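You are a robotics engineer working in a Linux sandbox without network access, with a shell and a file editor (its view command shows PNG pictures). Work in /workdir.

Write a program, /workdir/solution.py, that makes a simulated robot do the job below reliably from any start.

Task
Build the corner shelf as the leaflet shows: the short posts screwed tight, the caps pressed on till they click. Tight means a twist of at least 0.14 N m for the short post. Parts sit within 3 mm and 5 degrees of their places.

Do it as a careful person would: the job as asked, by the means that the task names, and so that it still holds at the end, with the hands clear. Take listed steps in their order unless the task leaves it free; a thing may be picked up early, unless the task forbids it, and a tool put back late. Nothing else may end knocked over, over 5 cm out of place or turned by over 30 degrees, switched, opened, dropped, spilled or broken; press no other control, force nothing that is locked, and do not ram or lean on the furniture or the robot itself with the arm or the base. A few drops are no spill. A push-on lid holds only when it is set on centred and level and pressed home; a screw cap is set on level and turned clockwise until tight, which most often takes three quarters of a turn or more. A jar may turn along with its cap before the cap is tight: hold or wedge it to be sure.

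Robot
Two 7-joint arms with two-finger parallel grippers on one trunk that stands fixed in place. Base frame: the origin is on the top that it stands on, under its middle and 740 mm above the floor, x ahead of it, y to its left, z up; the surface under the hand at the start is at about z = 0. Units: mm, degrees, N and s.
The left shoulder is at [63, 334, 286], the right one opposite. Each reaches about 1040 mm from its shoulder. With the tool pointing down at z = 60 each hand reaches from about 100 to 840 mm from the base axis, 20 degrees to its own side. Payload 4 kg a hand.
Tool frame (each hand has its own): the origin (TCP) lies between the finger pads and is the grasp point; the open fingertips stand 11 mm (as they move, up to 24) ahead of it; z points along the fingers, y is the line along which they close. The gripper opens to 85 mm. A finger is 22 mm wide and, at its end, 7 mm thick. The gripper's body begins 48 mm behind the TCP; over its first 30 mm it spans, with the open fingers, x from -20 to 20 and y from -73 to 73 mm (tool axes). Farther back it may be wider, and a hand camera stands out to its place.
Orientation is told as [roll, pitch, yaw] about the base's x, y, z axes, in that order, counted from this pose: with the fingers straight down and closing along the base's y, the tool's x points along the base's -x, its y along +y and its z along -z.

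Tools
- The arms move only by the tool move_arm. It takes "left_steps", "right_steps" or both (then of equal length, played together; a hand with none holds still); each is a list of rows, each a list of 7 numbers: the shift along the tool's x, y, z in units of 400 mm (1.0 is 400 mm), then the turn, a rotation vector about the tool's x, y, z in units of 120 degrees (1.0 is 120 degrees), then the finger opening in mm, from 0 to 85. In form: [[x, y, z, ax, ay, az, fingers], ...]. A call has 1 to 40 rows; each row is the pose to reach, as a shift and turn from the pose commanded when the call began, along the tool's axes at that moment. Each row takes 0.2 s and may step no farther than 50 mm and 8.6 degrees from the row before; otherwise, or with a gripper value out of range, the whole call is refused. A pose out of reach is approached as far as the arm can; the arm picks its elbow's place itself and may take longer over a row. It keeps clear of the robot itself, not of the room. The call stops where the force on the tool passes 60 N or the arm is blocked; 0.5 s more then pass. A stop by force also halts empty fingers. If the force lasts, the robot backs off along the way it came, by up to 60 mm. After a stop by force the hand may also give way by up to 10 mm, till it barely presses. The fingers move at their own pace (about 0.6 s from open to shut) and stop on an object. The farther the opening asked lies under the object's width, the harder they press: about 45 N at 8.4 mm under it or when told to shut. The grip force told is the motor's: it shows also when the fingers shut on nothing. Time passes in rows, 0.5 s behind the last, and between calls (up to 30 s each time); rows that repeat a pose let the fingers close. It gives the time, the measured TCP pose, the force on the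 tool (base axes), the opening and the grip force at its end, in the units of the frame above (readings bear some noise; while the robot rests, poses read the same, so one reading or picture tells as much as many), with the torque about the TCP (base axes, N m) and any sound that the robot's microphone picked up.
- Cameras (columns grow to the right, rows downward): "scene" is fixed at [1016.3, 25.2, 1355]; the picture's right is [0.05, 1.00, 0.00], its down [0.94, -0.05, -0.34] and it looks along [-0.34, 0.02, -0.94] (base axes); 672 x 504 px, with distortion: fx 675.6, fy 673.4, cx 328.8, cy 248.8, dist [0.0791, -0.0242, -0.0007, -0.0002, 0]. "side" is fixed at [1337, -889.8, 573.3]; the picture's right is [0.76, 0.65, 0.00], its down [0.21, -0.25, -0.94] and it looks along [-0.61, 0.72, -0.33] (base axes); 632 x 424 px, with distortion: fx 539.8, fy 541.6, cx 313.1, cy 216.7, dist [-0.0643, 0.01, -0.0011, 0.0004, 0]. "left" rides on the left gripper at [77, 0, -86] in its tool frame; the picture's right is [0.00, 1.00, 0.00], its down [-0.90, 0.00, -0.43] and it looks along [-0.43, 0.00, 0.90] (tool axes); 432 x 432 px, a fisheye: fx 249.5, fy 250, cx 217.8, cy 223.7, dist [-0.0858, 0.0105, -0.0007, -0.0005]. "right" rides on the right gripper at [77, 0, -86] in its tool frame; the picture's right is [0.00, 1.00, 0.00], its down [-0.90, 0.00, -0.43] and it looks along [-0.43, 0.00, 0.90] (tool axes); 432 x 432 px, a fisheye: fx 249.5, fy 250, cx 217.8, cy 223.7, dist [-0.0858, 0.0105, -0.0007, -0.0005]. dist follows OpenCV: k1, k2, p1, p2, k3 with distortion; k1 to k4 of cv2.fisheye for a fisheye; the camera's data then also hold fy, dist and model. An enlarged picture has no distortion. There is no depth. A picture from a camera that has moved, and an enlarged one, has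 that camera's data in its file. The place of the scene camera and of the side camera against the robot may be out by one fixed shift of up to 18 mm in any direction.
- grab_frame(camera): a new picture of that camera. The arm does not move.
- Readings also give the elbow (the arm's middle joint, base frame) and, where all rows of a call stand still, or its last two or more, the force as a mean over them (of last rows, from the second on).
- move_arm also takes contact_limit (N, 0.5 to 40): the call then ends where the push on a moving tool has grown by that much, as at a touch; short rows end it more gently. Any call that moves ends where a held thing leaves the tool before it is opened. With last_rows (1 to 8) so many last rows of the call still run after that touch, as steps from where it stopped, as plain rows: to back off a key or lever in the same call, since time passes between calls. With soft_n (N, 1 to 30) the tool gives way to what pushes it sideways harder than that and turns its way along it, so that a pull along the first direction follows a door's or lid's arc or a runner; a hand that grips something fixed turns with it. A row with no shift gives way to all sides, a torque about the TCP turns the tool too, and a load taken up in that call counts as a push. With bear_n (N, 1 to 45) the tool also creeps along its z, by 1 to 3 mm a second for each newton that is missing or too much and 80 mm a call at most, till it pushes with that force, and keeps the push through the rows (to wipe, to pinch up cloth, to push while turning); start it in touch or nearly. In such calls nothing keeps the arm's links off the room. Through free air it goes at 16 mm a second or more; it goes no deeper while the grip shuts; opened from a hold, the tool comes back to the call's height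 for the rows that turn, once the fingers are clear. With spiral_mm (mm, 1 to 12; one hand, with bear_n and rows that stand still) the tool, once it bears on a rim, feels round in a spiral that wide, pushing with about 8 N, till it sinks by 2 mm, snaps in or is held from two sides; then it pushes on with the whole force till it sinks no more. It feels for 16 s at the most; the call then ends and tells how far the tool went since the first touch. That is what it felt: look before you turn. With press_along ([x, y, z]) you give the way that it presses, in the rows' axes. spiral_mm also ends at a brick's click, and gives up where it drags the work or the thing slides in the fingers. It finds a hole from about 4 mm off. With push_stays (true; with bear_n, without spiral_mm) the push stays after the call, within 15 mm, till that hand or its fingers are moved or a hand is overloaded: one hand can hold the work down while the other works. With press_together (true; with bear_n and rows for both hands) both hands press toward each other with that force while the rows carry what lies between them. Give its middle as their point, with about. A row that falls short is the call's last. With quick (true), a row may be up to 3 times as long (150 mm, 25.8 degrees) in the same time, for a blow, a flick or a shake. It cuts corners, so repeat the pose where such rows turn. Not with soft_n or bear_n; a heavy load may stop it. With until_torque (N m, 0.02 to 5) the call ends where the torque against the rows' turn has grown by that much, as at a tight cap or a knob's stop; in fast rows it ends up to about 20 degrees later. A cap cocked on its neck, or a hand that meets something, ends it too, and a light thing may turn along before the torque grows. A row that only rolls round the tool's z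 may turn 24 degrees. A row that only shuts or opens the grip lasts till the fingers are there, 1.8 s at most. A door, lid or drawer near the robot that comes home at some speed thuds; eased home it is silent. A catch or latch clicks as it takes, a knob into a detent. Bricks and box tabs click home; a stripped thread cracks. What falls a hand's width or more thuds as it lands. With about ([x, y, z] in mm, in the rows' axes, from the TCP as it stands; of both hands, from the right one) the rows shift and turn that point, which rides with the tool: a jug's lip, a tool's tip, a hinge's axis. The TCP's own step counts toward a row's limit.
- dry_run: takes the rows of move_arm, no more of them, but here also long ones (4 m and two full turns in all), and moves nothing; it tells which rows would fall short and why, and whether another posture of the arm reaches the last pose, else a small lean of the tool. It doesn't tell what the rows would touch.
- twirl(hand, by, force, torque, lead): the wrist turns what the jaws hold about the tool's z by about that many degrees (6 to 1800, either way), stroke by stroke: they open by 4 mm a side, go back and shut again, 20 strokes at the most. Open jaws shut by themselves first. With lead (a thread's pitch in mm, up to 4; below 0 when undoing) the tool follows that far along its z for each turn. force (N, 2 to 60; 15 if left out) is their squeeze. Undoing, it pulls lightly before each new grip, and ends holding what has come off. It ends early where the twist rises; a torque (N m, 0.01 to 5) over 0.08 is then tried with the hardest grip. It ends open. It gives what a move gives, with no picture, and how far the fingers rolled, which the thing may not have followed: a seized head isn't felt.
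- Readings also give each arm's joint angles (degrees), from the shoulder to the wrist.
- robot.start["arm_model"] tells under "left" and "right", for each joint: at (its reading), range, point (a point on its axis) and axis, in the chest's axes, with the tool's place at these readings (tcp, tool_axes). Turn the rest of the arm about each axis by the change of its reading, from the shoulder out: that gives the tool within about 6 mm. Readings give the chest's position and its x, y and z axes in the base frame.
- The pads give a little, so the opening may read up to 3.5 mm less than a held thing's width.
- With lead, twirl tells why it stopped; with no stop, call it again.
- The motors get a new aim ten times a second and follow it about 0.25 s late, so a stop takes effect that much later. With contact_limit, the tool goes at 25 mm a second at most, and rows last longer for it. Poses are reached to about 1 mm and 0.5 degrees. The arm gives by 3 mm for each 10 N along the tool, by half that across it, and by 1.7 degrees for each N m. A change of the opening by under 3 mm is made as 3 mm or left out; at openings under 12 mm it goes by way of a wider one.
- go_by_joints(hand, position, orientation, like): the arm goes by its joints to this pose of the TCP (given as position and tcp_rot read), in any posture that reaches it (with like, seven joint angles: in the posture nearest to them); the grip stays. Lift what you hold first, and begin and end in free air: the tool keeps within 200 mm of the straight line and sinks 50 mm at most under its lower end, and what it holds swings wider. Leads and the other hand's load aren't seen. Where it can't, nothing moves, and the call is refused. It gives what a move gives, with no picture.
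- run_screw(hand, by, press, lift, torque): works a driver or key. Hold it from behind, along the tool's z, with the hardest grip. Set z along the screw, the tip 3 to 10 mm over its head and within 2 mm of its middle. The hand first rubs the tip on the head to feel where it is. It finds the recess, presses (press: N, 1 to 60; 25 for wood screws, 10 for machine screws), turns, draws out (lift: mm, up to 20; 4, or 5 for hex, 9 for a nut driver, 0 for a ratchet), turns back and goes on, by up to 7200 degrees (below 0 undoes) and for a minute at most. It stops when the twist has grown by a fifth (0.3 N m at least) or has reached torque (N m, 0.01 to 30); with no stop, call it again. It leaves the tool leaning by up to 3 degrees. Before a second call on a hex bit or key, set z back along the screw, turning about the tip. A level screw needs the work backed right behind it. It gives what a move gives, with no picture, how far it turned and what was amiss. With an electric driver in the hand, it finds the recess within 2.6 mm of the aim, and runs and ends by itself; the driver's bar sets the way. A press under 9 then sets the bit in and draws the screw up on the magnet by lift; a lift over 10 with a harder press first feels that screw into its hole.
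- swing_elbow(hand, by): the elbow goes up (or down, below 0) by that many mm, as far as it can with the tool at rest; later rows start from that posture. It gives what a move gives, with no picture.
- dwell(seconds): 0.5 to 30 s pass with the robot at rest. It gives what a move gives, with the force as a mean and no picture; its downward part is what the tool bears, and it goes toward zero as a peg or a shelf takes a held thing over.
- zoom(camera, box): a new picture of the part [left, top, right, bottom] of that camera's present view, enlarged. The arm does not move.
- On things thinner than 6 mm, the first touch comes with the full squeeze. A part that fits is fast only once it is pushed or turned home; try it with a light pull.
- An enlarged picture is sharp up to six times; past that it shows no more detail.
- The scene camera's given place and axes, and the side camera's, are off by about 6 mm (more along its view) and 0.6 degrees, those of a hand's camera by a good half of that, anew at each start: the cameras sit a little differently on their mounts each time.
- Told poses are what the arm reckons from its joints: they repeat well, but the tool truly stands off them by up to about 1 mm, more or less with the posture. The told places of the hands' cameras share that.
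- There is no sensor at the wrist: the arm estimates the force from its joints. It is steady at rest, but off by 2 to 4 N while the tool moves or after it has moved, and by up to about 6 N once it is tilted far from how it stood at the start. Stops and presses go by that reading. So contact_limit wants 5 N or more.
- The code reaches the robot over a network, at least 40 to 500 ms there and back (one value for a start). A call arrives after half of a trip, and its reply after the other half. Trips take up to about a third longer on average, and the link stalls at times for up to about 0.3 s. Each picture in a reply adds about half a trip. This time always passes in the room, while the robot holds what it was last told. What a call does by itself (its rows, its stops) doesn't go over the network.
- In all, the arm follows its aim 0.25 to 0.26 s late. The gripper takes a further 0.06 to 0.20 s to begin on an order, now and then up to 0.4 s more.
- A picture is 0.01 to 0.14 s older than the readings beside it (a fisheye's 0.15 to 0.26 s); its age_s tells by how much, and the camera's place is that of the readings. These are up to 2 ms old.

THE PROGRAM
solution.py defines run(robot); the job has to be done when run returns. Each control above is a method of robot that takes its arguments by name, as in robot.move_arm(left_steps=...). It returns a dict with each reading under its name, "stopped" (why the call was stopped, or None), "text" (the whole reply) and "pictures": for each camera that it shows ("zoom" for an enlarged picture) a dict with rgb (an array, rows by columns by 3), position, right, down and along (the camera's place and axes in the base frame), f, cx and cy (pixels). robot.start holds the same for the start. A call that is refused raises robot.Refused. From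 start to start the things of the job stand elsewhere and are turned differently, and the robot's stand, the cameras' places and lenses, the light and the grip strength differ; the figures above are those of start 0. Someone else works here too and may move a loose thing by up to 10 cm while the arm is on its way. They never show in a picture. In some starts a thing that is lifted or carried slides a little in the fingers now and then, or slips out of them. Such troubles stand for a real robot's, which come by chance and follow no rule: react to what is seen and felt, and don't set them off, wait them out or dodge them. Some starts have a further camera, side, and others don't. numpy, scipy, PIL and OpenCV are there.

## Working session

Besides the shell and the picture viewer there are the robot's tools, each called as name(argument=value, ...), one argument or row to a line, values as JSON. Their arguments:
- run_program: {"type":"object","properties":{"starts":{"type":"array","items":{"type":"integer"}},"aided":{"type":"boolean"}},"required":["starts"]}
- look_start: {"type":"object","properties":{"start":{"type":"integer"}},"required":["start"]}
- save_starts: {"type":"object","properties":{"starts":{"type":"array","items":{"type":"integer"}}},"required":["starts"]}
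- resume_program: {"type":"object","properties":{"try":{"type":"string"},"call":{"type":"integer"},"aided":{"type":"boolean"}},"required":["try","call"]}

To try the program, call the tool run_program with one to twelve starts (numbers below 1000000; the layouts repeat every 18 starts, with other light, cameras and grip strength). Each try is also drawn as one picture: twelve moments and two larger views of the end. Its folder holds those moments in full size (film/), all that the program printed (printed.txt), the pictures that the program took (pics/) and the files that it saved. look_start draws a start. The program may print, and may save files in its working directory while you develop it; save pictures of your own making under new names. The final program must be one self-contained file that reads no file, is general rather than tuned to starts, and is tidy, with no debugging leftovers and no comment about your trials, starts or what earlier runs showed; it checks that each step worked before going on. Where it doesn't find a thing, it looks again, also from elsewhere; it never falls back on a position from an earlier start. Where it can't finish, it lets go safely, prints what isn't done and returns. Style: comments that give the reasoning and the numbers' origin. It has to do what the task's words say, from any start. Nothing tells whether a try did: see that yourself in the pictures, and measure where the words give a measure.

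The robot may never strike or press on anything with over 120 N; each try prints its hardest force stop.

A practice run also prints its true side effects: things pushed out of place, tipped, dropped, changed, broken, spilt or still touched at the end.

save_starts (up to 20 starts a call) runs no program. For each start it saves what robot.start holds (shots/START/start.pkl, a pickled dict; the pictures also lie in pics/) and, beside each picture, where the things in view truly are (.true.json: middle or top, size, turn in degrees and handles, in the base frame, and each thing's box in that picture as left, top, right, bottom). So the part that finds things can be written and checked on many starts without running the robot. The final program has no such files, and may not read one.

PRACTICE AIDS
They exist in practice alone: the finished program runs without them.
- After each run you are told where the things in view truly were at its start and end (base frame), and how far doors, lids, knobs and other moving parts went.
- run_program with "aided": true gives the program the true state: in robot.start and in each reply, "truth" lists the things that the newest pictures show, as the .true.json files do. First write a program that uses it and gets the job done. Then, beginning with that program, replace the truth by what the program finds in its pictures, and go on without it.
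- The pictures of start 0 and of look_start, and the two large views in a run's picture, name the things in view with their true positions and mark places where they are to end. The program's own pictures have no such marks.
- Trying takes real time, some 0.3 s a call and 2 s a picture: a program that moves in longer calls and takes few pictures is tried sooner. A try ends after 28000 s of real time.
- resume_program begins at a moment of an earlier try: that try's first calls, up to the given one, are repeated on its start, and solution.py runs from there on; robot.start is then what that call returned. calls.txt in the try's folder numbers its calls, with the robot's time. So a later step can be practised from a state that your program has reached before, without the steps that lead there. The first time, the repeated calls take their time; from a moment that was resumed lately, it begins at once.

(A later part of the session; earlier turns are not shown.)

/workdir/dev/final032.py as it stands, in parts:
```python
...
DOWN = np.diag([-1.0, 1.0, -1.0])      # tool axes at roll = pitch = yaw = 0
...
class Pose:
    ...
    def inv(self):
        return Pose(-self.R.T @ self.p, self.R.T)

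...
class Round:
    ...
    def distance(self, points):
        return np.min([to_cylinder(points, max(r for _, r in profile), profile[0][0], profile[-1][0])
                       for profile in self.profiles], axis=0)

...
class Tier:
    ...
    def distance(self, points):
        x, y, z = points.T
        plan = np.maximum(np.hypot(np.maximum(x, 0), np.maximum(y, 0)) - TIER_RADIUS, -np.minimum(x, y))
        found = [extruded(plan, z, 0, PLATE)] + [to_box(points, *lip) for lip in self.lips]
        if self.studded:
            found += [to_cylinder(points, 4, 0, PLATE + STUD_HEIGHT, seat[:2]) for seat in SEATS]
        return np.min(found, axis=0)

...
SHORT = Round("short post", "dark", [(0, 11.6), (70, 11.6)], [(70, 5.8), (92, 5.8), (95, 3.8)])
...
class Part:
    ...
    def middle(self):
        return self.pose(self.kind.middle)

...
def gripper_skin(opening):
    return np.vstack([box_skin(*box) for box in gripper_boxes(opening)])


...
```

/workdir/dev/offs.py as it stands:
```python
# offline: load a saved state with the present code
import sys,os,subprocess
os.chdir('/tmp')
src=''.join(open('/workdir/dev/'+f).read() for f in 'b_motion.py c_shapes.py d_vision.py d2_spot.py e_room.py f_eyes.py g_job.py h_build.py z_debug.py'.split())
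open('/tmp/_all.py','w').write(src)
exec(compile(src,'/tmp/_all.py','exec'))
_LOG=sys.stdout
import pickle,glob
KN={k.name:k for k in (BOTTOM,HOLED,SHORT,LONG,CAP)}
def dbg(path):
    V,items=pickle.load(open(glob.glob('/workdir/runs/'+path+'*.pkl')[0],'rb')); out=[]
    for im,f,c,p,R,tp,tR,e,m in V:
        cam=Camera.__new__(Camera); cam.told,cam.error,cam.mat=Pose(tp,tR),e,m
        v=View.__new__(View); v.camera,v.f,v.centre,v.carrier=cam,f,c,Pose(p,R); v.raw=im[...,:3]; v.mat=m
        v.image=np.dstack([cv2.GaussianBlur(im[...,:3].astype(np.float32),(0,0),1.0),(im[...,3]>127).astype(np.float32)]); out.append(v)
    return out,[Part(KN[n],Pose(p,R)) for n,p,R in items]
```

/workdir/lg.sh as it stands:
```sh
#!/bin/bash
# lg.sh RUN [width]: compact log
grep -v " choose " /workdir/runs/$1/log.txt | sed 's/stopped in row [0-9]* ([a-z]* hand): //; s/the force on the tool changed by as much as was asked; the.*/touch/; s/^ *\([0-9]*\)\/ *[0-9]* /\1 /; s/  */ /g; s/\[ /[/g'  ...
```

run_program(
  starts=[402,403,404],
  aided=true,
)

```text
start 402: the program ran to its end; ended at 896 s after 310 calls; force stops 0; side effects: none; picture: runs/033_start402/film.png
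truly, at the start (base frame, mm): holed tier middle [450.0, -290.0, 53.0], turned 90.0 degrees; holed tier middle [450.0, 220.0, 53.0], turned 90.0 degrees; long post middle [600.0, 170.0, 72.0], turned 90.0 degrees; long post middle [600.0, 235.0, 72.0], turned 90.0 degrees; long post middle [600.0, 300.0, 72.0], turned 90.0 degrees; short post middle [683.0, -201.0, 15.0], turned -57.0 degrees; post cap middle [535.0, -393.0, 24.0], turned -132.0 degrees; short post middle [646.0, -428.0, 27.0], turned 88.0 degrees; post cap middle [685.0, -105.0, 9.0], turned -160.0 degrees; short post middle [562.0, -163.0, 27.0], turned 142.0 degrees; post cap middle [554.0, 167.0, 24.0], turned -52.0 degrees; studded bottom tier middle [450.0, -35.0, 32.0], turned 90.0 degrees; corner shelf kit board middle [495.0, -35.0, 20.0], turned 90.0 degrees; corner shelf leaflet middle [194.0, -37.0, 133.0], turned 92.0 degrees
truly, at the end (base frame, mm): holed tier middle [450.0, -290.0, 53.0], turned 90.0 degrees; holed tier middle [450.0, 220.0, 53.0], turned 90.0 degrees; long post middle [600.0, 170.0, 72.0], turned 90.0 degrees; long post middle [600.0, 235.0, 72.0], turned 90.0 degrees; long post middle [600.0, 300.0, 72.0], turned 90.0 degrees; short post middle [391.0, -92.0, 80.0], turned -44.0 degrees; post cap middle [535.0, -393.0, 24.0], turned -132.0 degrees; short post middle [506.0, -93.0, 80.0], turned -45.0 degrees; post cap middle [685.0, -105.0, 9.0], turned -160.0 degrees; short post middle [392.0, 23.0, 80.0], turned -52.0 degrees; post cap middle [554.0, 167.0, 24.0], turned -52.0 degrees; studded bottom tier middle [451.0, -34.0, 32.0], turned 90.0 degrees; corner shelf leaflet middle [194.0, -37.0, 133.0], turned 92.0 degrees; corner shelf kit board middle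 [495.0, -35.0, 20.0], turned 90.0 degrees; seat cover middle [289.0, 569.0, 58.0], its own corners [[418.0, 686.0, 59.0], [170.0, 691.0, 59.0], [163.0, 458.0, 59.0], [411.0, 454.0, 59.0]], 100% lying open; stool seat board middle [290.0, 570.0, 49.0], turned 180.0 degrees
truly, parts that move: first panel cam turns from 0 (shut) to 170 (open) degrees: -0 at the start, -0 to -0 on the way, -0 at the end; island right top drawer slides from 0 (shut) to 351 (open) mm: 0 at the start, 0 to 0 on the way, 0 at the end

start 403: the program ran to its end; ended at 1062 s after 397 calls; force stops 0; side effects: none; picture: runs/033_start403/film.png
truly, at the start (base frame, mm): holed tier middle [450.0, -190.0, 53.0], turned 90.0 degrees; holed tier middle [450.0, 320.0, 53.0], turned 90.0 degrees; long post middle [600.0, 270.0, 72.0], turned 90.0 degrees; long post middle [600.0, 335.0, 72.0], turned 90.0 degrees; long post middle [600.0, 400.0, 72.0], turned 90.0 degrees; short post middle [487.0, -55.0, 27.0], turned 95.0 degrees; post cap middle [513.0, -130.0, 24.0], turned -173.0 degrees; short post middle [616.0, -279.0, 27.0], turned 162.0 degrees; post cap middle [677.0, 244.0, 9.0], turned 153.0 degrees; short post middle [705.0, 83.0, 12.0], turned 91.0 degrees; post cap middle [548.0, 191.0, 24.0], turned 46.0 degrees; seat cover middle [288.0, 669.0, 58.0], its own corners [[418.0, 786.0, 59.0], [170.0, 791.0, 59.0], [163.0, 559.0, 59.0], [411.0, 554.0, 59.0]], 100% lying open; stool seat board middle [290.0, 670.0, 49.0], turned 180.0 degrees; corner shelf leaflet middle [193.0, 54.0, 133.0], turned 93.0 degrees; studded bottom tier middle [450.0, 65.0, 32.0], turned 90.0 degrees; oak moulding middle [-20.0, 590.0, 60.0], turned -180.0 degrees
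truly, at the end (base frame, mm): holed tier middle [450.0, -190.0, 53.0], turned 90.0 degrees; holed tier middle [450.0, 320.0, 53.0], turned 90.0 degrees; long post middle [600.0, 270.0, 72.0], turned 90.0 degrees; long post middle [600.0, 335.0, 72.0], turned 90.0 degrees; long post middle [600.0, 400.0, 72.0], turned 90.0 degrees; short post middle [391.0, 122.0, 80.0], turned -75.0 degrees; post cap middle [513.0, -130.0, 24.0], turned -173.0 degrees; short post middle [507.0, 8.0, 80.0], turned -103.0 degrees; post cap middle [677.0, 244.0, 9.0], turned 153.0 degrees; short post middle [392.0, 7.0, 80.0], turned 16.0 degrees; post cap middle [548.0, 191.0, 24.0], turned 45.0 degrees; corner shelf leaflet middle [193.0, 54.0, 133.0], turned 93.0 degrees; studded bottom tier middle [451.0, 66.0, 32.0], turned 90.0 degrees; corner shelf kit board middle [495.0, 65.0, 20.0], turned 90.0 degrees; seat cover middle [288.0, 669.0, 58.0], its own corners [[418.0, 786.0, 59.0], [170.0, 791.0, 59.0], [163.0, 559.0, 59.0], [411.0, 554.0, 59.0]], 100% lying open; stool seat board middle [290.0, 670.0, 49.0], turned 180.0 degrees

start 404: the program ran to its end; ended at 1010 s after 376 calls; force stops 0; side effects: none; picture: runs/033_start404/film.png
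truly, at the start (base frame, mm): holed tier middle [450.0, -190.0, 53.0], turned 90.0 degrees; holed tier middle [450.0, 320.0, 53.0], turned 90.0 degrees; long post middle [600.0, 270.0, 72.0], turned 90.0 degrees; long post middle [600.0, 335.0, 72.0], turned 90.0 degrees; long post middle [600.0, 400.0, 72.0], turned 90.0 degrees; short post middle [678.0, -92.0, 12.0], turned -14.0 degrees; post cap middle [624.0, -39.0, 24.0], turned -65.0 degrees; short post middle [501.0, -62.0, 27.0], turned 92.0 degrees; post cap middle [572.0, 83.0, 24.0], turned 117.0 degrees; short post middle [646.0, 62.0, 27.0], turned 163.0 degrees; post cap middle [600.0, 227.0, 24.0], turned -86.0 degrees; corner shelf leaflet middle [195.0, 48.0, 133.0], turned 91.0 degrees; studded bottom tier middle [450.0, 65.0, 32.0], turned 90.0 degrees; corner shelf kit board middle [495.0, 65.0, 20.0], turned 90.0 degrees
truly, at the end (base frame, mm): holed tier middle [450.0, -190.0, 53.0], turned 90.0 degrees; holed tier middle [450.0, 320.0, 53.0], turned 90.0 degrees; long post middle [600.0, 270.0, 72.0], turned 90.0 degrees; long post middle [600.0, 335.0, 72.0], turned 90.0 degrees; long post middle [600.0, 400.0, 72.0], turned 90.0 degrees; short post middle [508.0, 9.0, 80.0], turned -102.0 degrees; post cap middle [624.0, -39.0, 24.0], turned -65.0 degrees; short post middle [390.0, 121.0, 80.0], turned -73.0 degrees; post cap middle [572.0, 83.0, 24.0], turned 117.0 degrees; short post middle [393.0, 6.0, 80.0], turned 47.0 degrees; post cap middle [600.0, 227.0, 24.0], turned -86.0 degrees; corner shelf leaflet middle [195.0, 48.0, 133.0], turned 91.0 degrees; studded bottom tier middle [451.0, 66.0, 32.0], turned 92.0 degrees; corner shelf kit board middle [495.0, 65.0, 20.0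], turned 90.0 degrees; seat cover middle [289.0, 669.0, 58.0], its own corners [[418.0, 786.0, 59.0], [170.0, 791.0, 59.0], [163.0, 558.0, 59.0], [411.0, 554.0, 59.0]], 100% lying open; stool seat board middle [290.0, 670.0, 49.0], turned 180.0 degrees
```

```bash
cd /workdir; for s in 402 403 404; do echo == $s; ./lg.sh 033_start$s 190 | grep -E "TROUBLE|WORK|feel|spiral|sound_out|look_in_hand|set_on| take " | tail -14; done
```

```text
== 402
477 take [right P[645.7 -427.7 46.9] lean37 cam-1 -> P[514.5 -107.7 85.2] lean53 cam-59 open 37/37] => None (23.2, array([-23.4, 40.8, -15. , 113.7, -12. , -10.3, 25.9])) (24s)
486 look_in_hand [right] => None st 0.70 0.72 wide 0.82 | t0->0 shift [-0.1 -0.1 0. ] | TRUE-s [-0. -0. -1.2] t0 y-44.0 #18 (4s)
494 feel -46.0 went -30.1 True
496 sound_out [right, short post, P[514. -106.4 80.2] lean53 cam-59] => 0.92 peg s0.94[505.1 -91.6 31.9]TRUE-s [0.9 -1.4 99.1] t0 y-44.0 (15s)
502 feel -18.0 went -4.2 True
506 play right {'bear_n': 8, 'spiral_mm': 4} 5 goal [514.3 -106.9 92.3] at [516.7 -106. 86.5] F [-1.2 -1.9 3.6] w 23.2 T [-0.6 -0.7 -1.6] stop: it sank and bears again, or is held from two s
509 set_on [short post] => None (100s)
670 === WORK 3 short post
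706 take [right P[555.6 -171.2 44.5] lean37 cam52 -> P[398.2 8. 99.2] lean53 cam-60 open 37/37] => None (23.6, array([-27.3, 46.4, -42.3, 118.2, -21.1, -0.2, 74.6])) (23s)
716 look_in_hand [right] => None st 0.69 0.69 wide 0.75 | t0->0 shift [-0.2 -0.1 -0.2] | TRUE-s [0.3 -0.3 -0.1] t0 y-54.0 #23 (4s)
724 feel -46.0 went -30.1 True
725 sound_out [right, short post, P[397.2 9. 93.6] lean53 cam-60] => 0.86 peg s0.88[388.3 24. 31.9]TRUE-s [1.7 -0. 99.1] t0 y-54.0 (15s)
731 feel -18.0 went -10.7 True
734 set_on [short post] => None (88s)
== 403
562 play right {'bear_n': 8, 'spiral_mm': 4} 5 goal [504.8 -4.9 79.5] at [504.5 -8.1 73.7] F [1.6 0.2 1.3] w 23.1 T [0.7 0.8 -1.1] stop: it sank and bears again, or is held from two sides; t
565 set_on [short post] => None (107s)
725 === WORK 3 short post
780 feel -14.0 went -9.9 True
820 take [right P[454.3 -79.3 45.9] lean0 cam5 -> P[585.9 -47.6 46.4] lean0 cam-90 open 37/37] => None (23.1, array([32.7, 36.4, 0.5, 100.2, -0.5, 43.1, -26.3])) (29s)
826 look_in_hand [right] => None st 0.67 0.67 wide 0.85 | t90->90 shift [0. 0.1 0.1] | TRUE-s [0. -0.5 -0.1] t90 y-1.0 #29 (4s)
831 feel -12.0 went -8.6 True
864 take [right P[586.8 -62.9 42.1] lean45 cam90 -> P[398.5 106.8 87.4] lean45 cam-60 open 37/37] => None (23.1, array([-16.7, 59.8, -39.6, 88. , -19. , 36.5, 100.4])) (20s)
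875 look_in_hand [right] => None st 0.82 0.82 wide 0.89 | t0->0 shift [-0. -0. -0.9] | TRUE-s [-1.8 2.8 -2.3] t0 y-75.0 #32 (3s)
884 feel -46.0 went -28.8 True
885 sound_out [right, short post, P[397.6 107.5 82.7] lean45 cam-60] => 2.22 peg s0.92[390.3 120. 31.9]TRUE-s [-0.3 2. 97.1] t0 y-75.0 (14s)
889 feel -18.0 went -4.2 True
894 play right {'bear_n': 8, 'spiral_mm': 4} 5 goal [397.8 107.6 95.7] at [398.7 103.9 89.5] F [0.8 1.3 2.6] w 23.1 T [1.2 -1.3 0.7] stop: it sank and bears again, or is held from two sides;
897 set_on [short post] => None (254s)
== 404
558 sound_out [right, short post, P[506.4 -5.3 81.4] lean45 cam-89] => 0.89 peg s0.94[506.1 9.7 31.8]TRUE-s [1.9 -0.7 100.2] t0 y-104.0 (11s)
564 feel -18.0 went -4.7 True
570 play right {'bear_n': 8, 'spiral_mm': 4} 5 goal [506.5 -5.6 92.8] at [505.2 -9.1 87.3] F [-1.2 0.7 0.8] w 23.1 T [-1.7 -2.5 0.1] stop: it sank and bears again, or is held from two sides;
573 set_on [short post] => None (181s)
730 === WORK 3 short post
779 take [right P[474. -62. 50.8] lean0 cam-178 -> P[561. -57.8 50.3] lean0 cam90 open 32/37] => None (23.1, array([8. , 46.4, -41.4, 93.2, 35.7, 54.4, 119.6])) (33s)
785 look_in_hand [right] => None st 0.64 0.64 wide 0.68 | t90->90 shift [0.1 0.1 0. ] | TRUE-s [1.1 -0.4 -0.2] t90 y1.0 #26 (4s)
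790 feel -12.0 went -8.1 True
820 take [right P[561.7 -86.2 41.9] lean45 cam92 -> P[396.6 107.2 87.3] lean45 cam-60 open 37/37] => None (23.1, array([-23.7, 60.9, -46.5, 93.5, -10.5, 33.9, 96.7])) (20s)
831 look_in_hand [right] => None st 0.86 0.86 wide 0.90 | t0->0 shift [0. -0. -0.3] | TRUE-s [0.6 0.4 -0.6] t0 y-76.0 #29 (4s)
839 feel -46.0 went -30.4 True
840 sound_out [right, short post, P[396.3 107.7 81.9] lean45 cam-60] => 0.56 peg s0.94[388.7 120.7 31.8]TRUE-s [1.3 0.3 99.2] t0 y-76.0 (15s)
846 feel -18.0 went -9.6 True
849 set_on [short post] => None (179s)
```

```bash
cd /workdir; cat > solution.py <<'E'
def run(robot):
    s = robot.start
    print({k: v for k, v in s.items() if k.startswith(('right_', 'stopped', 'time'))})
    r = robot.grab_frame(camera="right")
    r = robot.grab_frame(camera="scene")
    print([(t['name'], t['centre'], t.get('tilt')) for t in r.get('truth', []) if 'short' in t['name'] or 'bottom' in t['name']])
E
```

```text
(no output)
```

resume_program(
  try="032_start402",
  call=338,
  aided=true,
)

```text
start 402: the program ran to its end; ended at 854 s after 2 calls; force stops 0; side effects: cor short2 is still touched; cor short1 is still touched; picture: runs/034_start402/film.png
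truly, at the start (base frame, mm): holed tier middle [450.0, -290.0, 53.0], turned 90.0 degrees; holed tier middle [450.0, 220.0, 53.0], turned 90.0 degrees; long post middle [600.0, 170.0, 72.0], turned 90.0 degrees; long post middle [600.0, 235.0, 72.0], turned 90.0 degrees; long post middle [600.0, 300.0, 72.0], turned 90.0 degrees; short post middle [683.0, -201.0, 15.0], turned -57.0 degrees; post cap middle [535.0, -393.0, 24.0], turned -132.0 degrees; short post middle [646.0, -428.0, 27.0], turned 88.0 degrees; post cap middle [685.0, -105.0, 9.0], turned -160.0 degrees; short post middle [562.0, -163.0, 27.0], turned 142.0 degrees; post cap middle [554.0, 167.0, 24.0], turned -52.0 degrees; studded bottom tier middle [450.0, -35.0, 32.0], turned 90.0 degrees; corner shelf kit board middle [495.0, -35.0, 20.0], turned 90.0 degrees; corner shelf leaflet middle [194.0, -37.0, 133.0], turned 92.0 degrees
truly, at the end (base frame, mm): holed tier middle [450.0, -291.0, 53.0], turned 90.0 degrees; holed tier middle [450.0, 219.0, 53.0], turned 90.0 degrees; long post middle [600.0, 170.0, 72.0], turned 90.0 degrees; long post middle [600.0, 235.0, 72.0], turned 90.0 degrees; long post middle [600.0, 300.0, 72.0], turned 90.0 degrees; short post middle [391.0, -96.0, 80.0], turned -43.0 degrees; post cap middle [535.0, -393.0, 24.0], turned -132.0 degrees; short post middle [402.0, -2.0, 87.0], turned -45.0 degrees; post cap middle [685.0, -105.0, 9.0], turned -160.0 degrees; short post middle [506.0, -95.0, 80.0], turned -52.0 degrees; post cap middle [554.0, 167.0, 24.0], turned -52.0 degrees; studded bottom tier middle [449.0, -36.0, 32.0], turned 90.0 degrees; corner shelf kit board middle [495.0, -35.0, 20.0], turned 90.0 degrees; corner shelf leaflet middle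 [194.0, -37.0, 133.0], turned 92.0 degrees; seat cover middle [289.0, 569.0, 58.0], its own corners [[418.0, 686.0, 59.0], [170.0, 691.0, 59.0], [163.0, 458.0, 59.0], [411.0, 454.0, 59.0]], 100% lying open; stool seat board middle [290.0, 570.0, 49.0], turned 180.0 degrees
truly, parts that move: first panel cam turns from 0 (shut) to 170 (open) degrees: -0 at the start, -0 to -0 on the way, -0 at the end; island right top drawer slides from 0 (shut) to 351 (open) mm: 0 at the start, 0 to 0 on the way, 0 at the end
{'stopped': "stopped in row 18 (right hand): the force on the tool changed by as much as was asked; the commanded pose now lies on the row's line, as far along as the tool got", 'time_s': 852.6, 'right_position': [410.4, -16.3, 102.5], 'right_tcp_rot': [0.6, -52.8, 120.2], 'right_contact_force': [-2.1, 0.1, 3.3], 'right_ft_torque': [-0.29, 0.13, -0.16], 'right_grip_width': 23.2, 'right_grasp_force': 38.1, 'right_joint angles': [7.6, 50.3, -6.8, 98.1, -50.5, 64.3, -35.9], 'right_elbow': [381.1, -291.9, 555.1], 'stopped in row 18 (right hand)': "the force on the tool changed by as much as was asked; the commanded pose now lies on the row's line, as far along as the tool got"}
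[('short post', [391.0, -96.0, 80.0], 0), ('short post', [402.0, -2.0, 87.0], 0), ('short post', [506.0, -95.0, 80.0], 0), ('studded bottom tier', [449.0, -36.0, 32.0], 0)]
```

resume_program(
  try="032_start402",
  call=343,
  aided=true,
)

```text
start 402: the program ran to its end; ended at 862 s after 2 calls; force stops 0; side effects: cor short2 is still touched; picture: runs/035_start402/film.png
truly, at the start (base frame, mm): holed tier middle [450.0, -290.0, 53.0], turned 90.0 degrees; holed tier middle [450.0, 220.0, 53.0], turned 90.0 degrees; long post middle [600.0, 170.0, 72.0], turned 90.0 degrees; long post middle [600.0, 235.0, 72.0], turned 90.0 degrees; long post middle [600.0, 300.0, 72.0], turned 90.0 degrees; short post middle [683.0, -201.0, 15.0], turned -57.0 degrees; post cap middle [535.0, -393.0, 24.0], turned -132.0 degrees; short post middle [646.0, -428.0, 27.0], turned 88.0 degrees; post cap middle [685.0, -105.0, 9.0], turned -160.0 degrees; short post middle [562.0, -163.0, 27.0], turned 142.0 degrees; post cap middle [554.0, 167.0, 24.0], turned -52.0 degrees; studded bottom tier middle [450.0, -35.0, 32.0], turned 90.0 degrees; corner shelf kit board middle [495.0, -35.0, 20.0], turned 90.0 degrees; corner shelf leaflet middle [194.0, -37.0, 133.0], turned 92.0 degrees
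truly, at the end (base frame, mm): holed tier middle [450.0, -291.0, 53.0], turned 90.0 degrees; holed tier middle [450.0, 219.0, 53.0], turned 90.0 degrees; long post middle [600.0, 170.0, 72.0], turned 90.0 degrees; long post middle [600.0, 235.0, 72.0], turned 90.0 degrees; long post middle [600.0, 300.0, 72.0], turned 90.0 degrees; short post middle [391.0, -96.0, 80.0], turned -43.0 degrees; post cap middle [535.0, -393.0, 24.0], turned -132.0 degrees; short post middle [388.0, 21.0, 91.0], turned -45.0 degrees; post cap middle [685.0, -105.0, 9.0], turned -160.0 degrees; short post middle [506.0, -95.0, 80.0], turned -52.0 degrees; post cap middle [554.0, 167.0, 24.0], turned -52.0 degrees; studded bottom tier middle [449.0, -36.0, 32.0], turned 90.0 degrees; corner shelf kit board middle [495.0, -35.0, 20.0], turned 90.0 degrees; corner shelf leaflet middle [194.0, -37.0, 133.0], turned 92.0 degrees; seat cover middle [289.0, 569.0, 58.0], its own corners [[418.0, 686.0, 59.0], [170.0, 691.0, 59.0], [163.0, 458.0, 59.0], [411.0, 454.0, 59.0]], 100% lying open; stool seat board middle [290.0, 570.0, 49.0], turned 180.0 degrees
{'stopped': "stopped in row 11 (right hand): the force on the tool changed by as much as was asked; the commanded pose now lies on the row's line, as far along as the tool got", 'time_s': 861.1, 'right_position': [396.8, 6.3, 105.6], 'right_tcp_rot': [-0.2, -53.0, 120.8], 'right_contact_force': [-1.5, -0.4, 4.0], 'right_ft_torque': [-0.32, -0.01, -0.17], 'right_grip_width': 23.2, 'right_grasp_force': 38.1, 'right_joint angles': [9.6, 49.5, -8.2, 100.0, -52.6, 61.6, -35.9], 'right_elbow': [376.1, -281.9, 560.1], 'stopped in row 11 (right hand)': "the force on the tool changed by as much as was asked; the commanded pose now lies on the row's line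, as far along as the tool got"}
[('short post', [391.0, -96.0, 80.0], 0), ('short post', [388.0, 21.0, 91.0], 1), ('short post', [506.0, -95.0, 80.0], 0), ('studded bottom tier', [449.0, -36.0, 32.0], 0)]
```

```bash
cd /workdir; cat dev/e_room.py; grep -n "def gripper_skin" -B12 -A32 dev/c_shapes.py
```

```text
# ---------------------------------------------------------------------------------------------
# The room, as far as it is known, and the choice of grips in it.
# ---------------------------------------------------------------------------------------------

class Room:
    """The parts where they were last seen, and the furniture. That is laid out from the bottom tier's corner,
    as measured in pictures: jig, pins and rests are fixed to the kit board."""

    def __init__(self, base):
        self.base, self.parts = base, [base]
        self.jig, self.board = base.pose, base.pose.p[2] + BOARD_TOP
        base.built = True
        self.snags = []         # tool poses that have led to a mishap, so that the next go is made another way
        bars = [((12, -15, -8), (158, 0, 6)), ((-15, 12, -8), (0, 158, 6))]
        drawers = [((-500, -900, -23), (91, -383, 59)), ((-500, -900, -23), (130, -420, 170))]
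        next_bench = [((-500, 520, -23), (200, 900, 170))]
        pins = [((231, y - 4, -8), (239, y + 4, 0)) for y in (-250, -185, -120, 25, 85, 145)]
        pins += [((x - 6, y - 6, z), (x + 6, y + 6, 10)) for x, y, z in LONG_PINS]
        rests = [((x, y, -8), (x + 11, y + 77, REST_TOP)) for x in (39, 108) for y in (-222, 287)]
        stop = Part(Block((170, -17, -8), (184, 17, 6)), base.pose @ Pose(R=turn(45 * Z)))
        self.leaflet = Part(Block((-150, -140, 0), (0, 310, 310)), base.pose @ Pose((-50, 0, -23), turn(-22 * Y)))
        self.fixtures = [Part(Block(*block), base.pose) for block in bars + drawers + next_bench + pins + rests]
        self.fixtures += [stop, self.leaflet]

    def loose(self, kind):
        return [part for part in self.parts if part.kind is kind and not part.built]

    def printed(self, part):
        """The leaflet's pictures of the parts look much like the parts."""
        return self.leaflet.kind.distance(self.leaflet.pose.inv()([part.middle]))[0] < 30

    def height(self, points):
        """How far the nearest of the points is off the table and the board."""
        local = self.jig.inv()(points)
        local = local[local[:, 2] < local[:, 2].min() + 20]
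        return min(local[:, 2].min() - TABLE_TOP, to_box(local, (*BOARD[0], -99), (*BOARD[1], BOARD_TOP)).min())

    def gap(self, points, skip=(), enough=25.0):
        """How far the nearest of the points is off all things, up to `enough`."""
        low, high = points.min(axis=0), points.max(axis=0)
        for thing in self.parts + self.fixtures:
            middle, reach = thing.middle, thing.kind.size + max(enough, 0)
            if thing not in skip and norm(middle - np.clip(middle, low, high)) < reach:
                near = points[((points - middle) ** 2).sum(axis=1) < reach ** 2]
                if len(near):
                    enough = min(enough, thing.kind.distance(thing.pose.inv()(near)).min())
        return float(enough)

    def floor(self, point):
        """The place under a point at which a part would lie: on a tier, or else on the board."""
        tops = [tier.middle[2] for tier in self.parts if isinstance(tier.kind, Tier) and tier.middle[2] < point[2]
                and tier.kind.distance(tier.pose.inv()([(*point[:2], tier.middle[2] - 4)]))[0] < 0]
        return vec(*point[:2], max(tops, default=self.board))

    def floating(self, part):
        """How far a part is off what could bear it; below 0 if it sticks in that."""
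        def below(thing):
            if isinstance(thing.kind, Block):
                return thing.pose(thing.kind.high)[2] < part.middle[2]
            solid = thing.built or isinstance(thing.kind, Tier)
            return thing is not part and solid and thing.middle[2] < part.middle[2]

        points, others = part.pose(part.kind.skin), [thing for thing in self.parts + self.fixtures if not below(thing)]
        return min(self.height(points), self.gap(points, others, 60))

    def way_out(self, part, cloud=None):
        """The least level shift after which a part, or a cloud of points, can be lifted from under a tier's edge."""
        cloud = part.pose(part.kind.skin) if cloud is None else cloud
        least = min(self.gap(cloud, [part]), 2.5) - 1
        for length, way in [(0, 0), *itertools.product(range(10, 100, 10), range(0, 360, 30))]:
            path = [heading(way) * length + Z * up for up in range(5, 45, 6)]
            path += [heading(way) * along for along in range(length, 0, -8)]
            if all(self.gap(cloud + shift, [part], 5) > least for shift in path):
                return heading(way) * (length and length + 5)
        return None

    def rest(self, part, eye):
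        """Pictures tell the depth least well, but a loose part rests on something, mostly flat."""
        for axis in (Z, -Z, part.pose.axis * (1, 1, 0) + 1e-9):
            if angle(part.pose.axis, axis) < 4:
                part.pose = Pose(part.middle, swing(part.pose.axis, axis) @ part.pose.R) @ Pose(-part.kind.middle)
        ray = part.middle - eye
        part.pose = part.pose + ray * -np.clip(self.floating(part), -3, 3) / ray[2]

    def free_places(self, part, count=5):
        """Roomy spots on the board, apart from each other."""
        spots = self.jig([(x, y, BOARD_TOP) for x in range(100, 270, 12) for y in range(-280, 330, 12)])
        room = np.array([self.gap(spot[None] + 5 * Z, [part], 60) for spot in spots])
        room -= 0.02 * np.linalg.norm(spots - self.jig((180, 85, 0)), axis=1)
        for _ in range(count):
            best = spots[room.argmax()]
            room[np.linalg.norm(spots - best, axis=1) < 70] = -np.inf
            yield best


MOST_LEAN = 56.0       # beyond this the wrist comes down among the things on the board
SLANTS = [0] + [sign * slant for slant in (15, 30, 37, 45, 53, 60, 75, 90, 105, 120, 135) for sign in (1, -1)]
HOVER = 45.0           # the hand stops this far short of a grip, and looks once more


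@functools.lru_cache(maxsize=None)
def holds(kind, slant):
    """Tool poses in a round part's frame, the jaws across it and `slant` degrees off its axis,
    each with a cost that grows as less of the pads bears on it and as its weight gains leverage."""
    R, tip, straight = DOWN @ turn(Y * slant), fingertip(kind.width), kind.straight
    band = np.array([(x, 0, z) for x in (-2.5, 0, 2.5) for z in np.arange(0.5, straight)])
    found = []
    # Leaning that way, the camera looks down the part's axis: it cannot judge its tilt, and it hides the peg.
    blind = (15 <= slant <= 60) * (1.5 if kind is CAP else 4)
    for at in ([7.0] if kind is CAP else straight * vec(0.3, 0.5, 0.7, 0.87)):
        for depth in ((14.0,) if slant == 0 and kind is not CAP else (-1, 1, 3, 5, 7, 9)):
            for aside in ((0, -8, 8) if kind is CAP else (0,)):
                hold = Pose(Z * at - R @ vec(aside, 0, tip - depth), R)
                x, _, z = hold.inv()(band).T
                bearing_on = band[(abs(x) < 10.5) & (z < tip - 0.5) & (z > tip - 37)]
                length = len(bearing_on) / 3
                if length >= 4 and kind.distance(hold(gripper_skin(round(2 * kind.radius + 8)))).min() > 2:
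                    lever = (bearing_on[:, 2].mean() - 0.55 * straight) * np.sin(np.radians(slant))
                    slight = max(1 - length / min(straight, 20), 0)
                    found.append((blind + 3 * slight ** 2 + (lever / 30) ** 2 + (aside / 14) ** 2, hold))
    return found


def spun(pose, hold):
    """The tool poses that a hold gives on a round part: any way round if the part stands,
    with the jaws level if it lies. Each comes with the cost of its lean."""
    if abs(pose.axis[2]) > 0.96:
        spins = range(0, 360, 15)
    else:
        spins = bearing(pose.R[2]) + vec(0, 180)
    tools = (pose @ Pose(R=turn(Z * spin)) @ hold for spin in spins)
    return [((angle(tool.axis, -Z) / 60) ** 2, tool) for tool in tools if angle(tool.axis, -Z) < MOST_LEAN]


def cheapest(options, judge):
    """Of (cost, option) pairs, the one that is cheapest once `judge` has added its part.
    `judge` gives (further cost, result) and is slow, so hopeless options are not judged."""
    best = np.inf, None
    for cost, option in sorted(options, key=lambda pair: pair[0]):
        if cost > best[0] - 0.1:
            break
        further, result = judge(option)
        if cost + further < best[0]:
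            best = cost + further, result
    return best


def strain(hand, *poses):
    """Cost of the arm's posture at these poses."""
    cost = 0.0
    for pose in poses:
        q = hand.posture(pose)
        if q is None:
            return np.inf
        # Nearness to a joint's end, a nearly straight wrist, one that is bent backwards, and an elbow swung out.
        costs = ramp(hand.chain.margin(q), 25, 0), ramp(q[5], 35, 0), max(abs(q[4]) - 90, 0) / 30, abs(q[2]) / 50
        cost = max(cost, sum(costs))
    return cost


def crossing(hand, part):
    """Cost of reaching over to the other arm's side."""
    return 0.5 * (hand.side * part.middle[1] < 0)


def crowding(room, hand, part, tool):
    """Cost of opening and shutting the jaws round a part at this tool pose, and how wide they may open.
    Poses are reached to about 1 mm, so that is the least room that the hand is given."""
    width = part.kind.width
    if norm(hand.wrist(tool)) > REACH or room.height(tool(gripper_skin(round(width)))) < 1.3:
        return np.inf, None
    best = np.inf, None
    for extra, cost in ((14, 0), (9, 0.3), (5, 1.0)):
        skin = gripper_skin(round(width + extra))
        points = np.vstack([(tool + tool.axis * -back)(skin) for back in (0, 15, 30)])
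        gap = room.gap(points, [part], 10)
        if gap > 1 and room.height(points) > 1.3:
            best = min(best, (cost + 3 * (1 - gap / 10) ** 2, (tool, width + extra)), key=lambda pair: pair[0])
        if best[0] < 0.3:
            break
    if best[1] is None:
        return best
    snags = sum(norm(tool.p - snag.p) < 12 and norm(rotvec(tool.R.T @ snag.R)) < 20 for snag in room.snags)
    return best[0] + 6 * snags + strain(hand, tool, tool + tool.axis * -HOVER), best[1]


class Transfer:
    """How a part gets from where it is to a goal."""

    def __init__(self, hand, part, hold, pick, place):
        self.hand, self.part, self.hold = hand, part, hold
        (self.pick, self.pick_opening), (self.place, self.place_opening) = pick, place
        self.goal = self.place @ hold.inv()

    def undone(self):
        """The transfer that puts the part back."""
        return Transfer(self.hand, self.part, self.hold, *[(self.pick, self.pick_opening)] * 2)

    def aimed(self, goal):
        """The tool pose that puts the part at a goal, for how it really sits in the hand."""
        carried = self.hand.carried
        if isinstance(self.part.kind, Tier):
            return goal @ carried.inv()
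        R = swing(self.place.R @ carried.axis, goal.axis) @ self.place.R
        return Pose(goal.p - R @ carried.p, R)


def gripping(room, hands, part, pose, slants):
    """Cost of the best grip at one of these slants, if the part lay in this pose."""
    options = [(cost + lean, (hand, tool)) for slant in slants for cost, hold in holds(part.kind, slant)
               for lean, tool in spun(pose, hold) for hand in hands]
    return cheapest(options, lambda option: crowding(room, option[0], part, option[1]))[0]


STRADDLE = 13.0        # at this opening the fingertips ride on a lying post's back without touching its neighbour


def plan_drag(room, hands, part):
    """How to slide a hemmed-in part to where it can be gripped: (hand, tool pose on its back, shift)."""
    kind, skin = part.kind, part.pose(part.kind.skin)
    spots = [part.middle] if kind is CAP else part.pose([Z * kind.body * share for share in (0.6, 0.35, 0.85)])
    sides = bearing(part.pose.axis) + np.arange(0, 360, 180 if 45 < part.tilt < 135 else 45)
    lift = Z * (fingertip(STRADDLE) + (kind.middle[2] if abs(part.pose.axis[2]) > 0.7 else kind.radius - 2))
    tools = [(hand, Pose(spot + lift, down(side))) for spot in spots for side in sides
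             for hand in sorted(hands, key=lambda hand: -hand.side * spot[1])]
    least = min(room.gap(skin, [part]), 1) - 2

    def judge(shift):
        path = np.linspace(0, shift, 8)
        if any(room.gap(skin + step, [part], 5) < least or room.height(skin + step) < -2.5 for step in path):
            return np.inf, None
        for hand, tool in tools:
            swept = np.vstack([tool(gripper_skin(STRADDLE)) + step for step in path])
            clear = room.gap(swept, [part], 5) > 1 and room.height(swept) > 1.3
            if clear and strain(hand, tool, tool + shift) < np.inf:
                return gripping(room, [hand], part, part.pose + shift, (0, 90, -90)), (hand, tool, shift)
        return np.inf, None

    options = []
    for way, length in itertools.product(range(0, 360, 15), (15, 30, 50, 70)):
        shift = heading(bearing(part.pose.axis) + way) * length
        spare = ((TABLE_EDGE - room.jig.inv()(part.middle + shift)[:2]) * (1, -1)).min()
        if spare > 12:
            options.append((length / 30 + 20 / spare, shift))
    return cheapest(options, judge)[1]


def plan_transfer(room, hands, part, goals):
    """The cheapest transfer of a round part to one of the goals (poses with costs), and its cost."""
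    def judge(option):
        hand, hold, picks = option
        pick_cost, pick = cheapest(picks, lambda tool: crowding(room, hand, part, tool))
        if pick is None:
            return np.inf, None
        places = [(cost + lean + 0.3 * (norm(hand.wrist(tool)) > 640), tool)
                  for cost, goal in goals for lean, tool in spun(goal, hold)]
        place_cost, place = cheapest(places, lambda tool: crowding(room, hand, part, tool))
        return pick_cost + place_cost - leans[id(hold)], place and Transfer(hand, part, hold, pick, place)

    options, leans = [], {}
    for slant in SLANTS if goals else ():
        for cost, hold in holds(part.kind, slant):
            picks, places = spun(part.pose, hold), spun(goals[0][1], hold)
            if not (picks and places):
                break
            leans[id(hold)] = min(lean for lean, _ in picks) + min(lean for lean, _ in places)
            options += [(cost + leans[id(hold)] + crossing(hand, part), (hand, hold, picks)) for hand in hands]
    return cheapest(options, judge)


def plan_tier(room, hands, tier, goal):
    """A tier is held by a lip, level with its centre of mass (72 mm from the corner) so that it does not swing."""
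    def judge(option):
        hand, hold = option
        (pick_cost, pick), (place_cost, place) = (crowding(room, hand, tier, pose @ hold) for pose in (tier.pose, goal))
        return pick_cost + place_cost, pick and place and Transfer(hand, tier, hold, pick, place)

    options, height = [], PLATE + 2.5 + fingertip(LIP_THICK)
    for along, (way, lip), back in itertools.product((72, 62, 85, 100), ((0, X), (90, Y)), (0, 180)):
        hold = Pose(lip * along + (X + Y - lip) * LIP_THICK / 2 + Z * height, down(way + back))
        options += [(abs(along - 72) / 15 + back / 180 + crossing(hand, tier), (hand, hold)) for hand in hands]
    return cheapest(options, judge)
168-              ((-20, 12, -60), (20, half + 16, tip - 50), 8),               # inner link
169-              ((-15, half + 16, -64), (15, half + 44, tip - 54), 9),        # outer link
170-              ((-15, 30, -92), (15, 70, -58), 10)]                          # knuckle
171-    mirrored = [((lo[0], -hi[1], lo[2]), (hi[0], -lo[1], hi[2]), step) for lo, hi, step in finger]
172-    return finger + mirrored + [((-20, -38, -85), (20, 38, -48), 10),       # palm
173-                                ((-62, -42, -150), (42, 42, -80), 15),      # body with its plug
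174-                                ((42, -22, -125), (100, 22, -74), 12),      # camera
175-                                ((-48, -48, -355), (48, 48, -150), 24),     # wrist
176-                                ((48, -48, -185), (85, 48, -150), 18)]      # the wrist's own housing
177-
178-
179-@functools.lru_cache(maxsize=None)
180:def gripper_skin(opening):
181-    return np.vstack([box_skin(*box) for box in gripper_boxes(opening)])
```

resume_program(
  try="032_start403",
  call=360,
  aided=true,
)

```text
start 403: the program ran to its end; ended at 899 s after 2 calls; force stops 0; side effects: cor short1 is still touched; cor short3 is still touched; picture: runs/036_start403/film.png
truly, at the start (base frame, mm): holed tier middle [450.0, -190.0, 53.0], turned 90.0 degrees; holed tier middle [450.0, 320.0, 53.0], turned 90.0 degrees; long post middle [600.0, 270.0, 72.0], turned 90.0 degrees; long post middle [600.0, 335.0, 72.0], turned 90.0 degrees; long post middle [600.0, 400.0, 72.0], turned 90.0 degrees; short post middle [487.0, -55.0, 27.0], turned 95.0 degrees; post cap middle [513.0, -130.0, 24.0], turned -173.0 degrees; short post middle [616.0, -279.0, 27.0], turned 162.0 degrees; post cap middle [677.0, 244.0, 9.0], turned 153.0 degrees; short post middle [705.0, 83.0, 12.0], turned 91.0 degrees; post cap middle [548.0, 191.0, 24.0], turned 46.0 degrees; seat cover middle [288.0, 669.0, 58.0], its own corners [[418.0, 786.0, 59.0], [170.0, 791.0, 59.0], [163.0, 559.0, 59.0], [411.0, 554.0, 59.0]], 100% lying open; stool seat board middle [290.0, 670.0, 49.0], turned 180.0 degrees; corner shelf leaflet middle [193.0, 54.0, 133.0], turned 93.0 degrees; studded bottom tier middle [450.0, 65.0, 32.0], turned 90.0 degrees; oak moulding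 middle [-20.0, 590.0, 60.0], turned -180.0 degrees
truly, at the end (base frame, mm): holed tier middle [450.0, -190.0, 53.0], turned 90.0 degrees; holed tier middle [450.0, 320.0, 53.0], turned 90.0 degrees; long post middle [600.0, 270.0, 72.0], turned 90.0 degrees; long post middle [600.0, 335.0, 72.0], turned 90.0 degrees; long post middle [600.0, 400.0, 72.0], turned 90.0 degrees; short post middle [402.0, 100.0, 85.0], turned -75.0 degrees; post cap middle [513.0, -130.0, 24.0], turned -173.0 degrees; short post middle [505.0, 5.0, 80.0], turned -103.0 degrees; post cap middle [677.0, 244.0, 9.0], turned 153.0 degrees; short post middle [390.0, 5.0, 80.0], turned 15.0 degrees; post cap middle [548.0, 191.0, 24.0], turned 45.0 degrees; studded bottom tier middle [449.0, 64.0, 32.0], turned 90.0 degrees; corner shelf kit board middle [495.0, 65.0, 20.0], turned 90.0 degrees; corner shelf leaflet middle [193.0, 54.0, 133.0], turned 93.0 degrees; divider kit board middle [280.0, 90.0, -289.0], turned 90.0 degrees; seat cover middle [288.0, 669.0, 58.0], its own corners [[418.0, 786.0, 59.0], [170.0, 791.0, 59.0], [163.0, 559.0, 59.0], [411.0, 554.0, 59.0]], 100% lying open
{'stopped': "stopped in row 21 (right hand): the force on the tool changed by as much as was asked; the commanded pose now lies on the row's line, as far along as the tool got", 'time_s': 897.8, 'right_position': [410.2, 86.2, 87.6], 'right_tcp_rot': [0.8, -44.7, 119.5], 'right_contact_force': [0.3, 0.9, 1.7], 'right_ft_torque': [0.24, -0.28, 0.06], 'right_grip_width': 23.1, 'right_grasp_force': 27.1, 'right_joint angles': [22.1, 50.5, -6.9, 92.0, -51.0, 54.6, -49.8], 'right_elbow': [362.1, -213.1, 554.2], 'stopped in row 21 (right hand)': "the force on the tool changed by as much as was asked; the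 commanded pose now lies on the row's line, as far along as the tool got"}
[('short post', [402.0, 100.0, 85.0], 0), ('short post', [505.0, 5.0, 80.0], 0), ('short post', [390.0, 5.0, 80.0], 0), ('studded bottom tier', [449.0, 64.0, 32.0], 0)]
```

```bash
cd /workdir; cp dev/final032.py solution.py; sed -n 1,167p dev/c_shapes.py | grep -n "SHORT =\|LONG =\|CAP =\|STUD\|def fingertip\|def gripper_boxes" ; sed -n 150,171p dev/c_shapes.py; cat > /tmp/t.py <<'E'
exec(open('/workdir/dev/offs.py').read())
for p,r,posts in (([410.4,-16.3,102.5],[0.6,-52.8,120.2],[(391,-96),(506,-95)]),([410.2,86.2,87.6],[0.8,-44.7,119.5],[(390,5),(505,5)])):
    tool=Pose(p,Rotation.from_euler('xyz',r,degrees=True).as_matrix()@DOWN)
    for xy in posts:
        pose=Pose((*xy,80-SHORT.middle[2]))
        d=SHORT.distance(pose.inv()(tool(gripper_skin(23))))
        print(xy,'tip',tool.inv()(pose(Z*SHORT.height)),'shoulder',tool.inv()(pose(Z*SHORT.body)),'gap',d.min().round(1),gripper_skin(23)[d.argmin()])
print(SHORT.height,SHORT.body,SHORT.middle)
E
python3 /tmp/t.py; grep -h sound_out runs/0[23]*/log.txt | sed 's/.*sound_out \[[a-z]*, \([a-z ]*\), P.*lean\([0-9]*\) cam\([-0-9]*\)\] => \([-0-9.A-Z]*\).*/\1 \2 \3 \4/' > /tmp/so.txt; python3 - <<'E'
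import numpy as np
L=[l.split() for l in open('/tmp/so.txt')]
for k in ('short','long','cap'):
    v=np.array([float(l[-1]) for l in L if l[0]==k and l[-1]!='RAISED'])
    print(k,len(v),np.percentile(v,[0,1,5,50,95,99,100]).round(1),[ (l[-3:]) for l in L if l[0]==k and (l[-1]=='RAISED' or abs(float(l[-1])-1)>2.5)])
E
```

```text
7:TIER_RADIUS, PLATE, LIP_TOP, LIP_THICK, LIP_LONG = 170.0, 9.0, 25.0, 5.0, 167.0
9:HOLE_RADIUS, STUD_HEIGHT = 6.8, 11.0
97:            found += [to_cylinder(points, 4, 0, PLATE + STUD_HEIGHT, seat[:2]) for seat in SEATS]
104:                stud = lathe([(PLATE, 4), (PLATE + STUD_HEIGHT - 2, 4), (PLATE + STUD_HEIGHT, 2.8)], seat)
118:SHORT = Round("short post", "dark", [(0, 11.6), (70, 11.6)], [(70, 5.8), (92, 5.8), (95, 3.8)])
119:LONG = Round("long post", "pale", [(0, 11.9), (95, 11.9)], [(95, 5.8), (110, 5.8), (113, 3.8)])
121:CAP = Round("cap", "dark", [(0, 13), (13.7, 13), (18, 8)], faces=[(18, 8, 1, "crease"), (0, 6.3, -1, "shade")])
123:PEGS = {SHORT: Round("stud", "peg", [(0, 4), (9, 4), (STUD_HEIGHT, 2.8)]),
156:def fingertip(opening):
161:def gripper_boxes(opening):

    @property
    def tilt(self):
        return angle(self.pose.axis, Z)


def fingertip(opening):
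    """How far the tips stand ahead of the TCP: 11 mm when open, then on an arc of 57.5 mm."""
    return float(np.sqrt(57.5 ** 2 - (opening / 2 - 5.7) ** 2) - 33)


def gripper_boxes(opening):
    """Boxes that enclose the hand in its tool frame, each with a fitting spacing of test points.
    The sizes are the data sheet's, and beyond these measured in pictures of the hand."""
    half, tip = opening / 2, fingertip(opening)
    finger = [((-11, half, tip - 38), (11, half + 7.5, tip), 3.5),          # pad
              ((-8, half + 7, tip - 38), (8, half + 13.5, tip - 7), 4),     # its carrier
              ((-15, half, tip - 58), (15, half + 33, tip - 37), 7),        # joint behind it
              ((-20, 12, -60), (20, half + 16, tip - 50), 8),               # inner link
              ((-15, half + 16, -64), (15, half + 44, tip - 54), 9),        # outer link
              ((-15, 30, -92), (15, 70, -58), 10)]                          # knuckle
    mirrored = [((lo[0], -hi[1], lo[2]), (hi[0], -lo[1], hi[2]), step) for lo, hi, step in finger]
(391, -96) tip [ 15.8  57.5 -61.6] shoulder [ 35.7  57.3 -46.5] gap -1.5 [ 15.  60. -58.]
(506, -95) tip [  50.3  -41.9 -108. ] shoulder [ 70.2 -42.1 -92.9] gap 6.6 [  42.  -42. -108.]
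(390, 5) tip [ 15.1  58.6 -70.3] shoulder [ 32.7  58.3 -52.5] gap -2.6 [ 15.   60.  -66.5]
(505, 5) tip [  55.4  -41.  -111.5] shoulder [ 72.9 -41.2 -93.7] gap 7.9 [ 76.8 -22.  -94.4]
95 70 [ 0.   0.  47.5]
short 147 [-2.  -0.6 -0.1  0.6  2.2  3.6  4.6] [['44', '-60', '4.62'], ['30', '-0', '3.89'], ['53', '135', '-1.99']]
long 137 [-0.9 -0.4 -0.1  0.6  1.5  3.5 28. ] [['0', '180', '4.14'], ['0', '-180', '28.04']]
cap 136 [-2.6 -1.4 -0.6  0.   0.7  2.7  5.1] [['15', '44', '-1.56'], ['0', '-90', '-2.58'], ['37', '-180', '5.11']]
```

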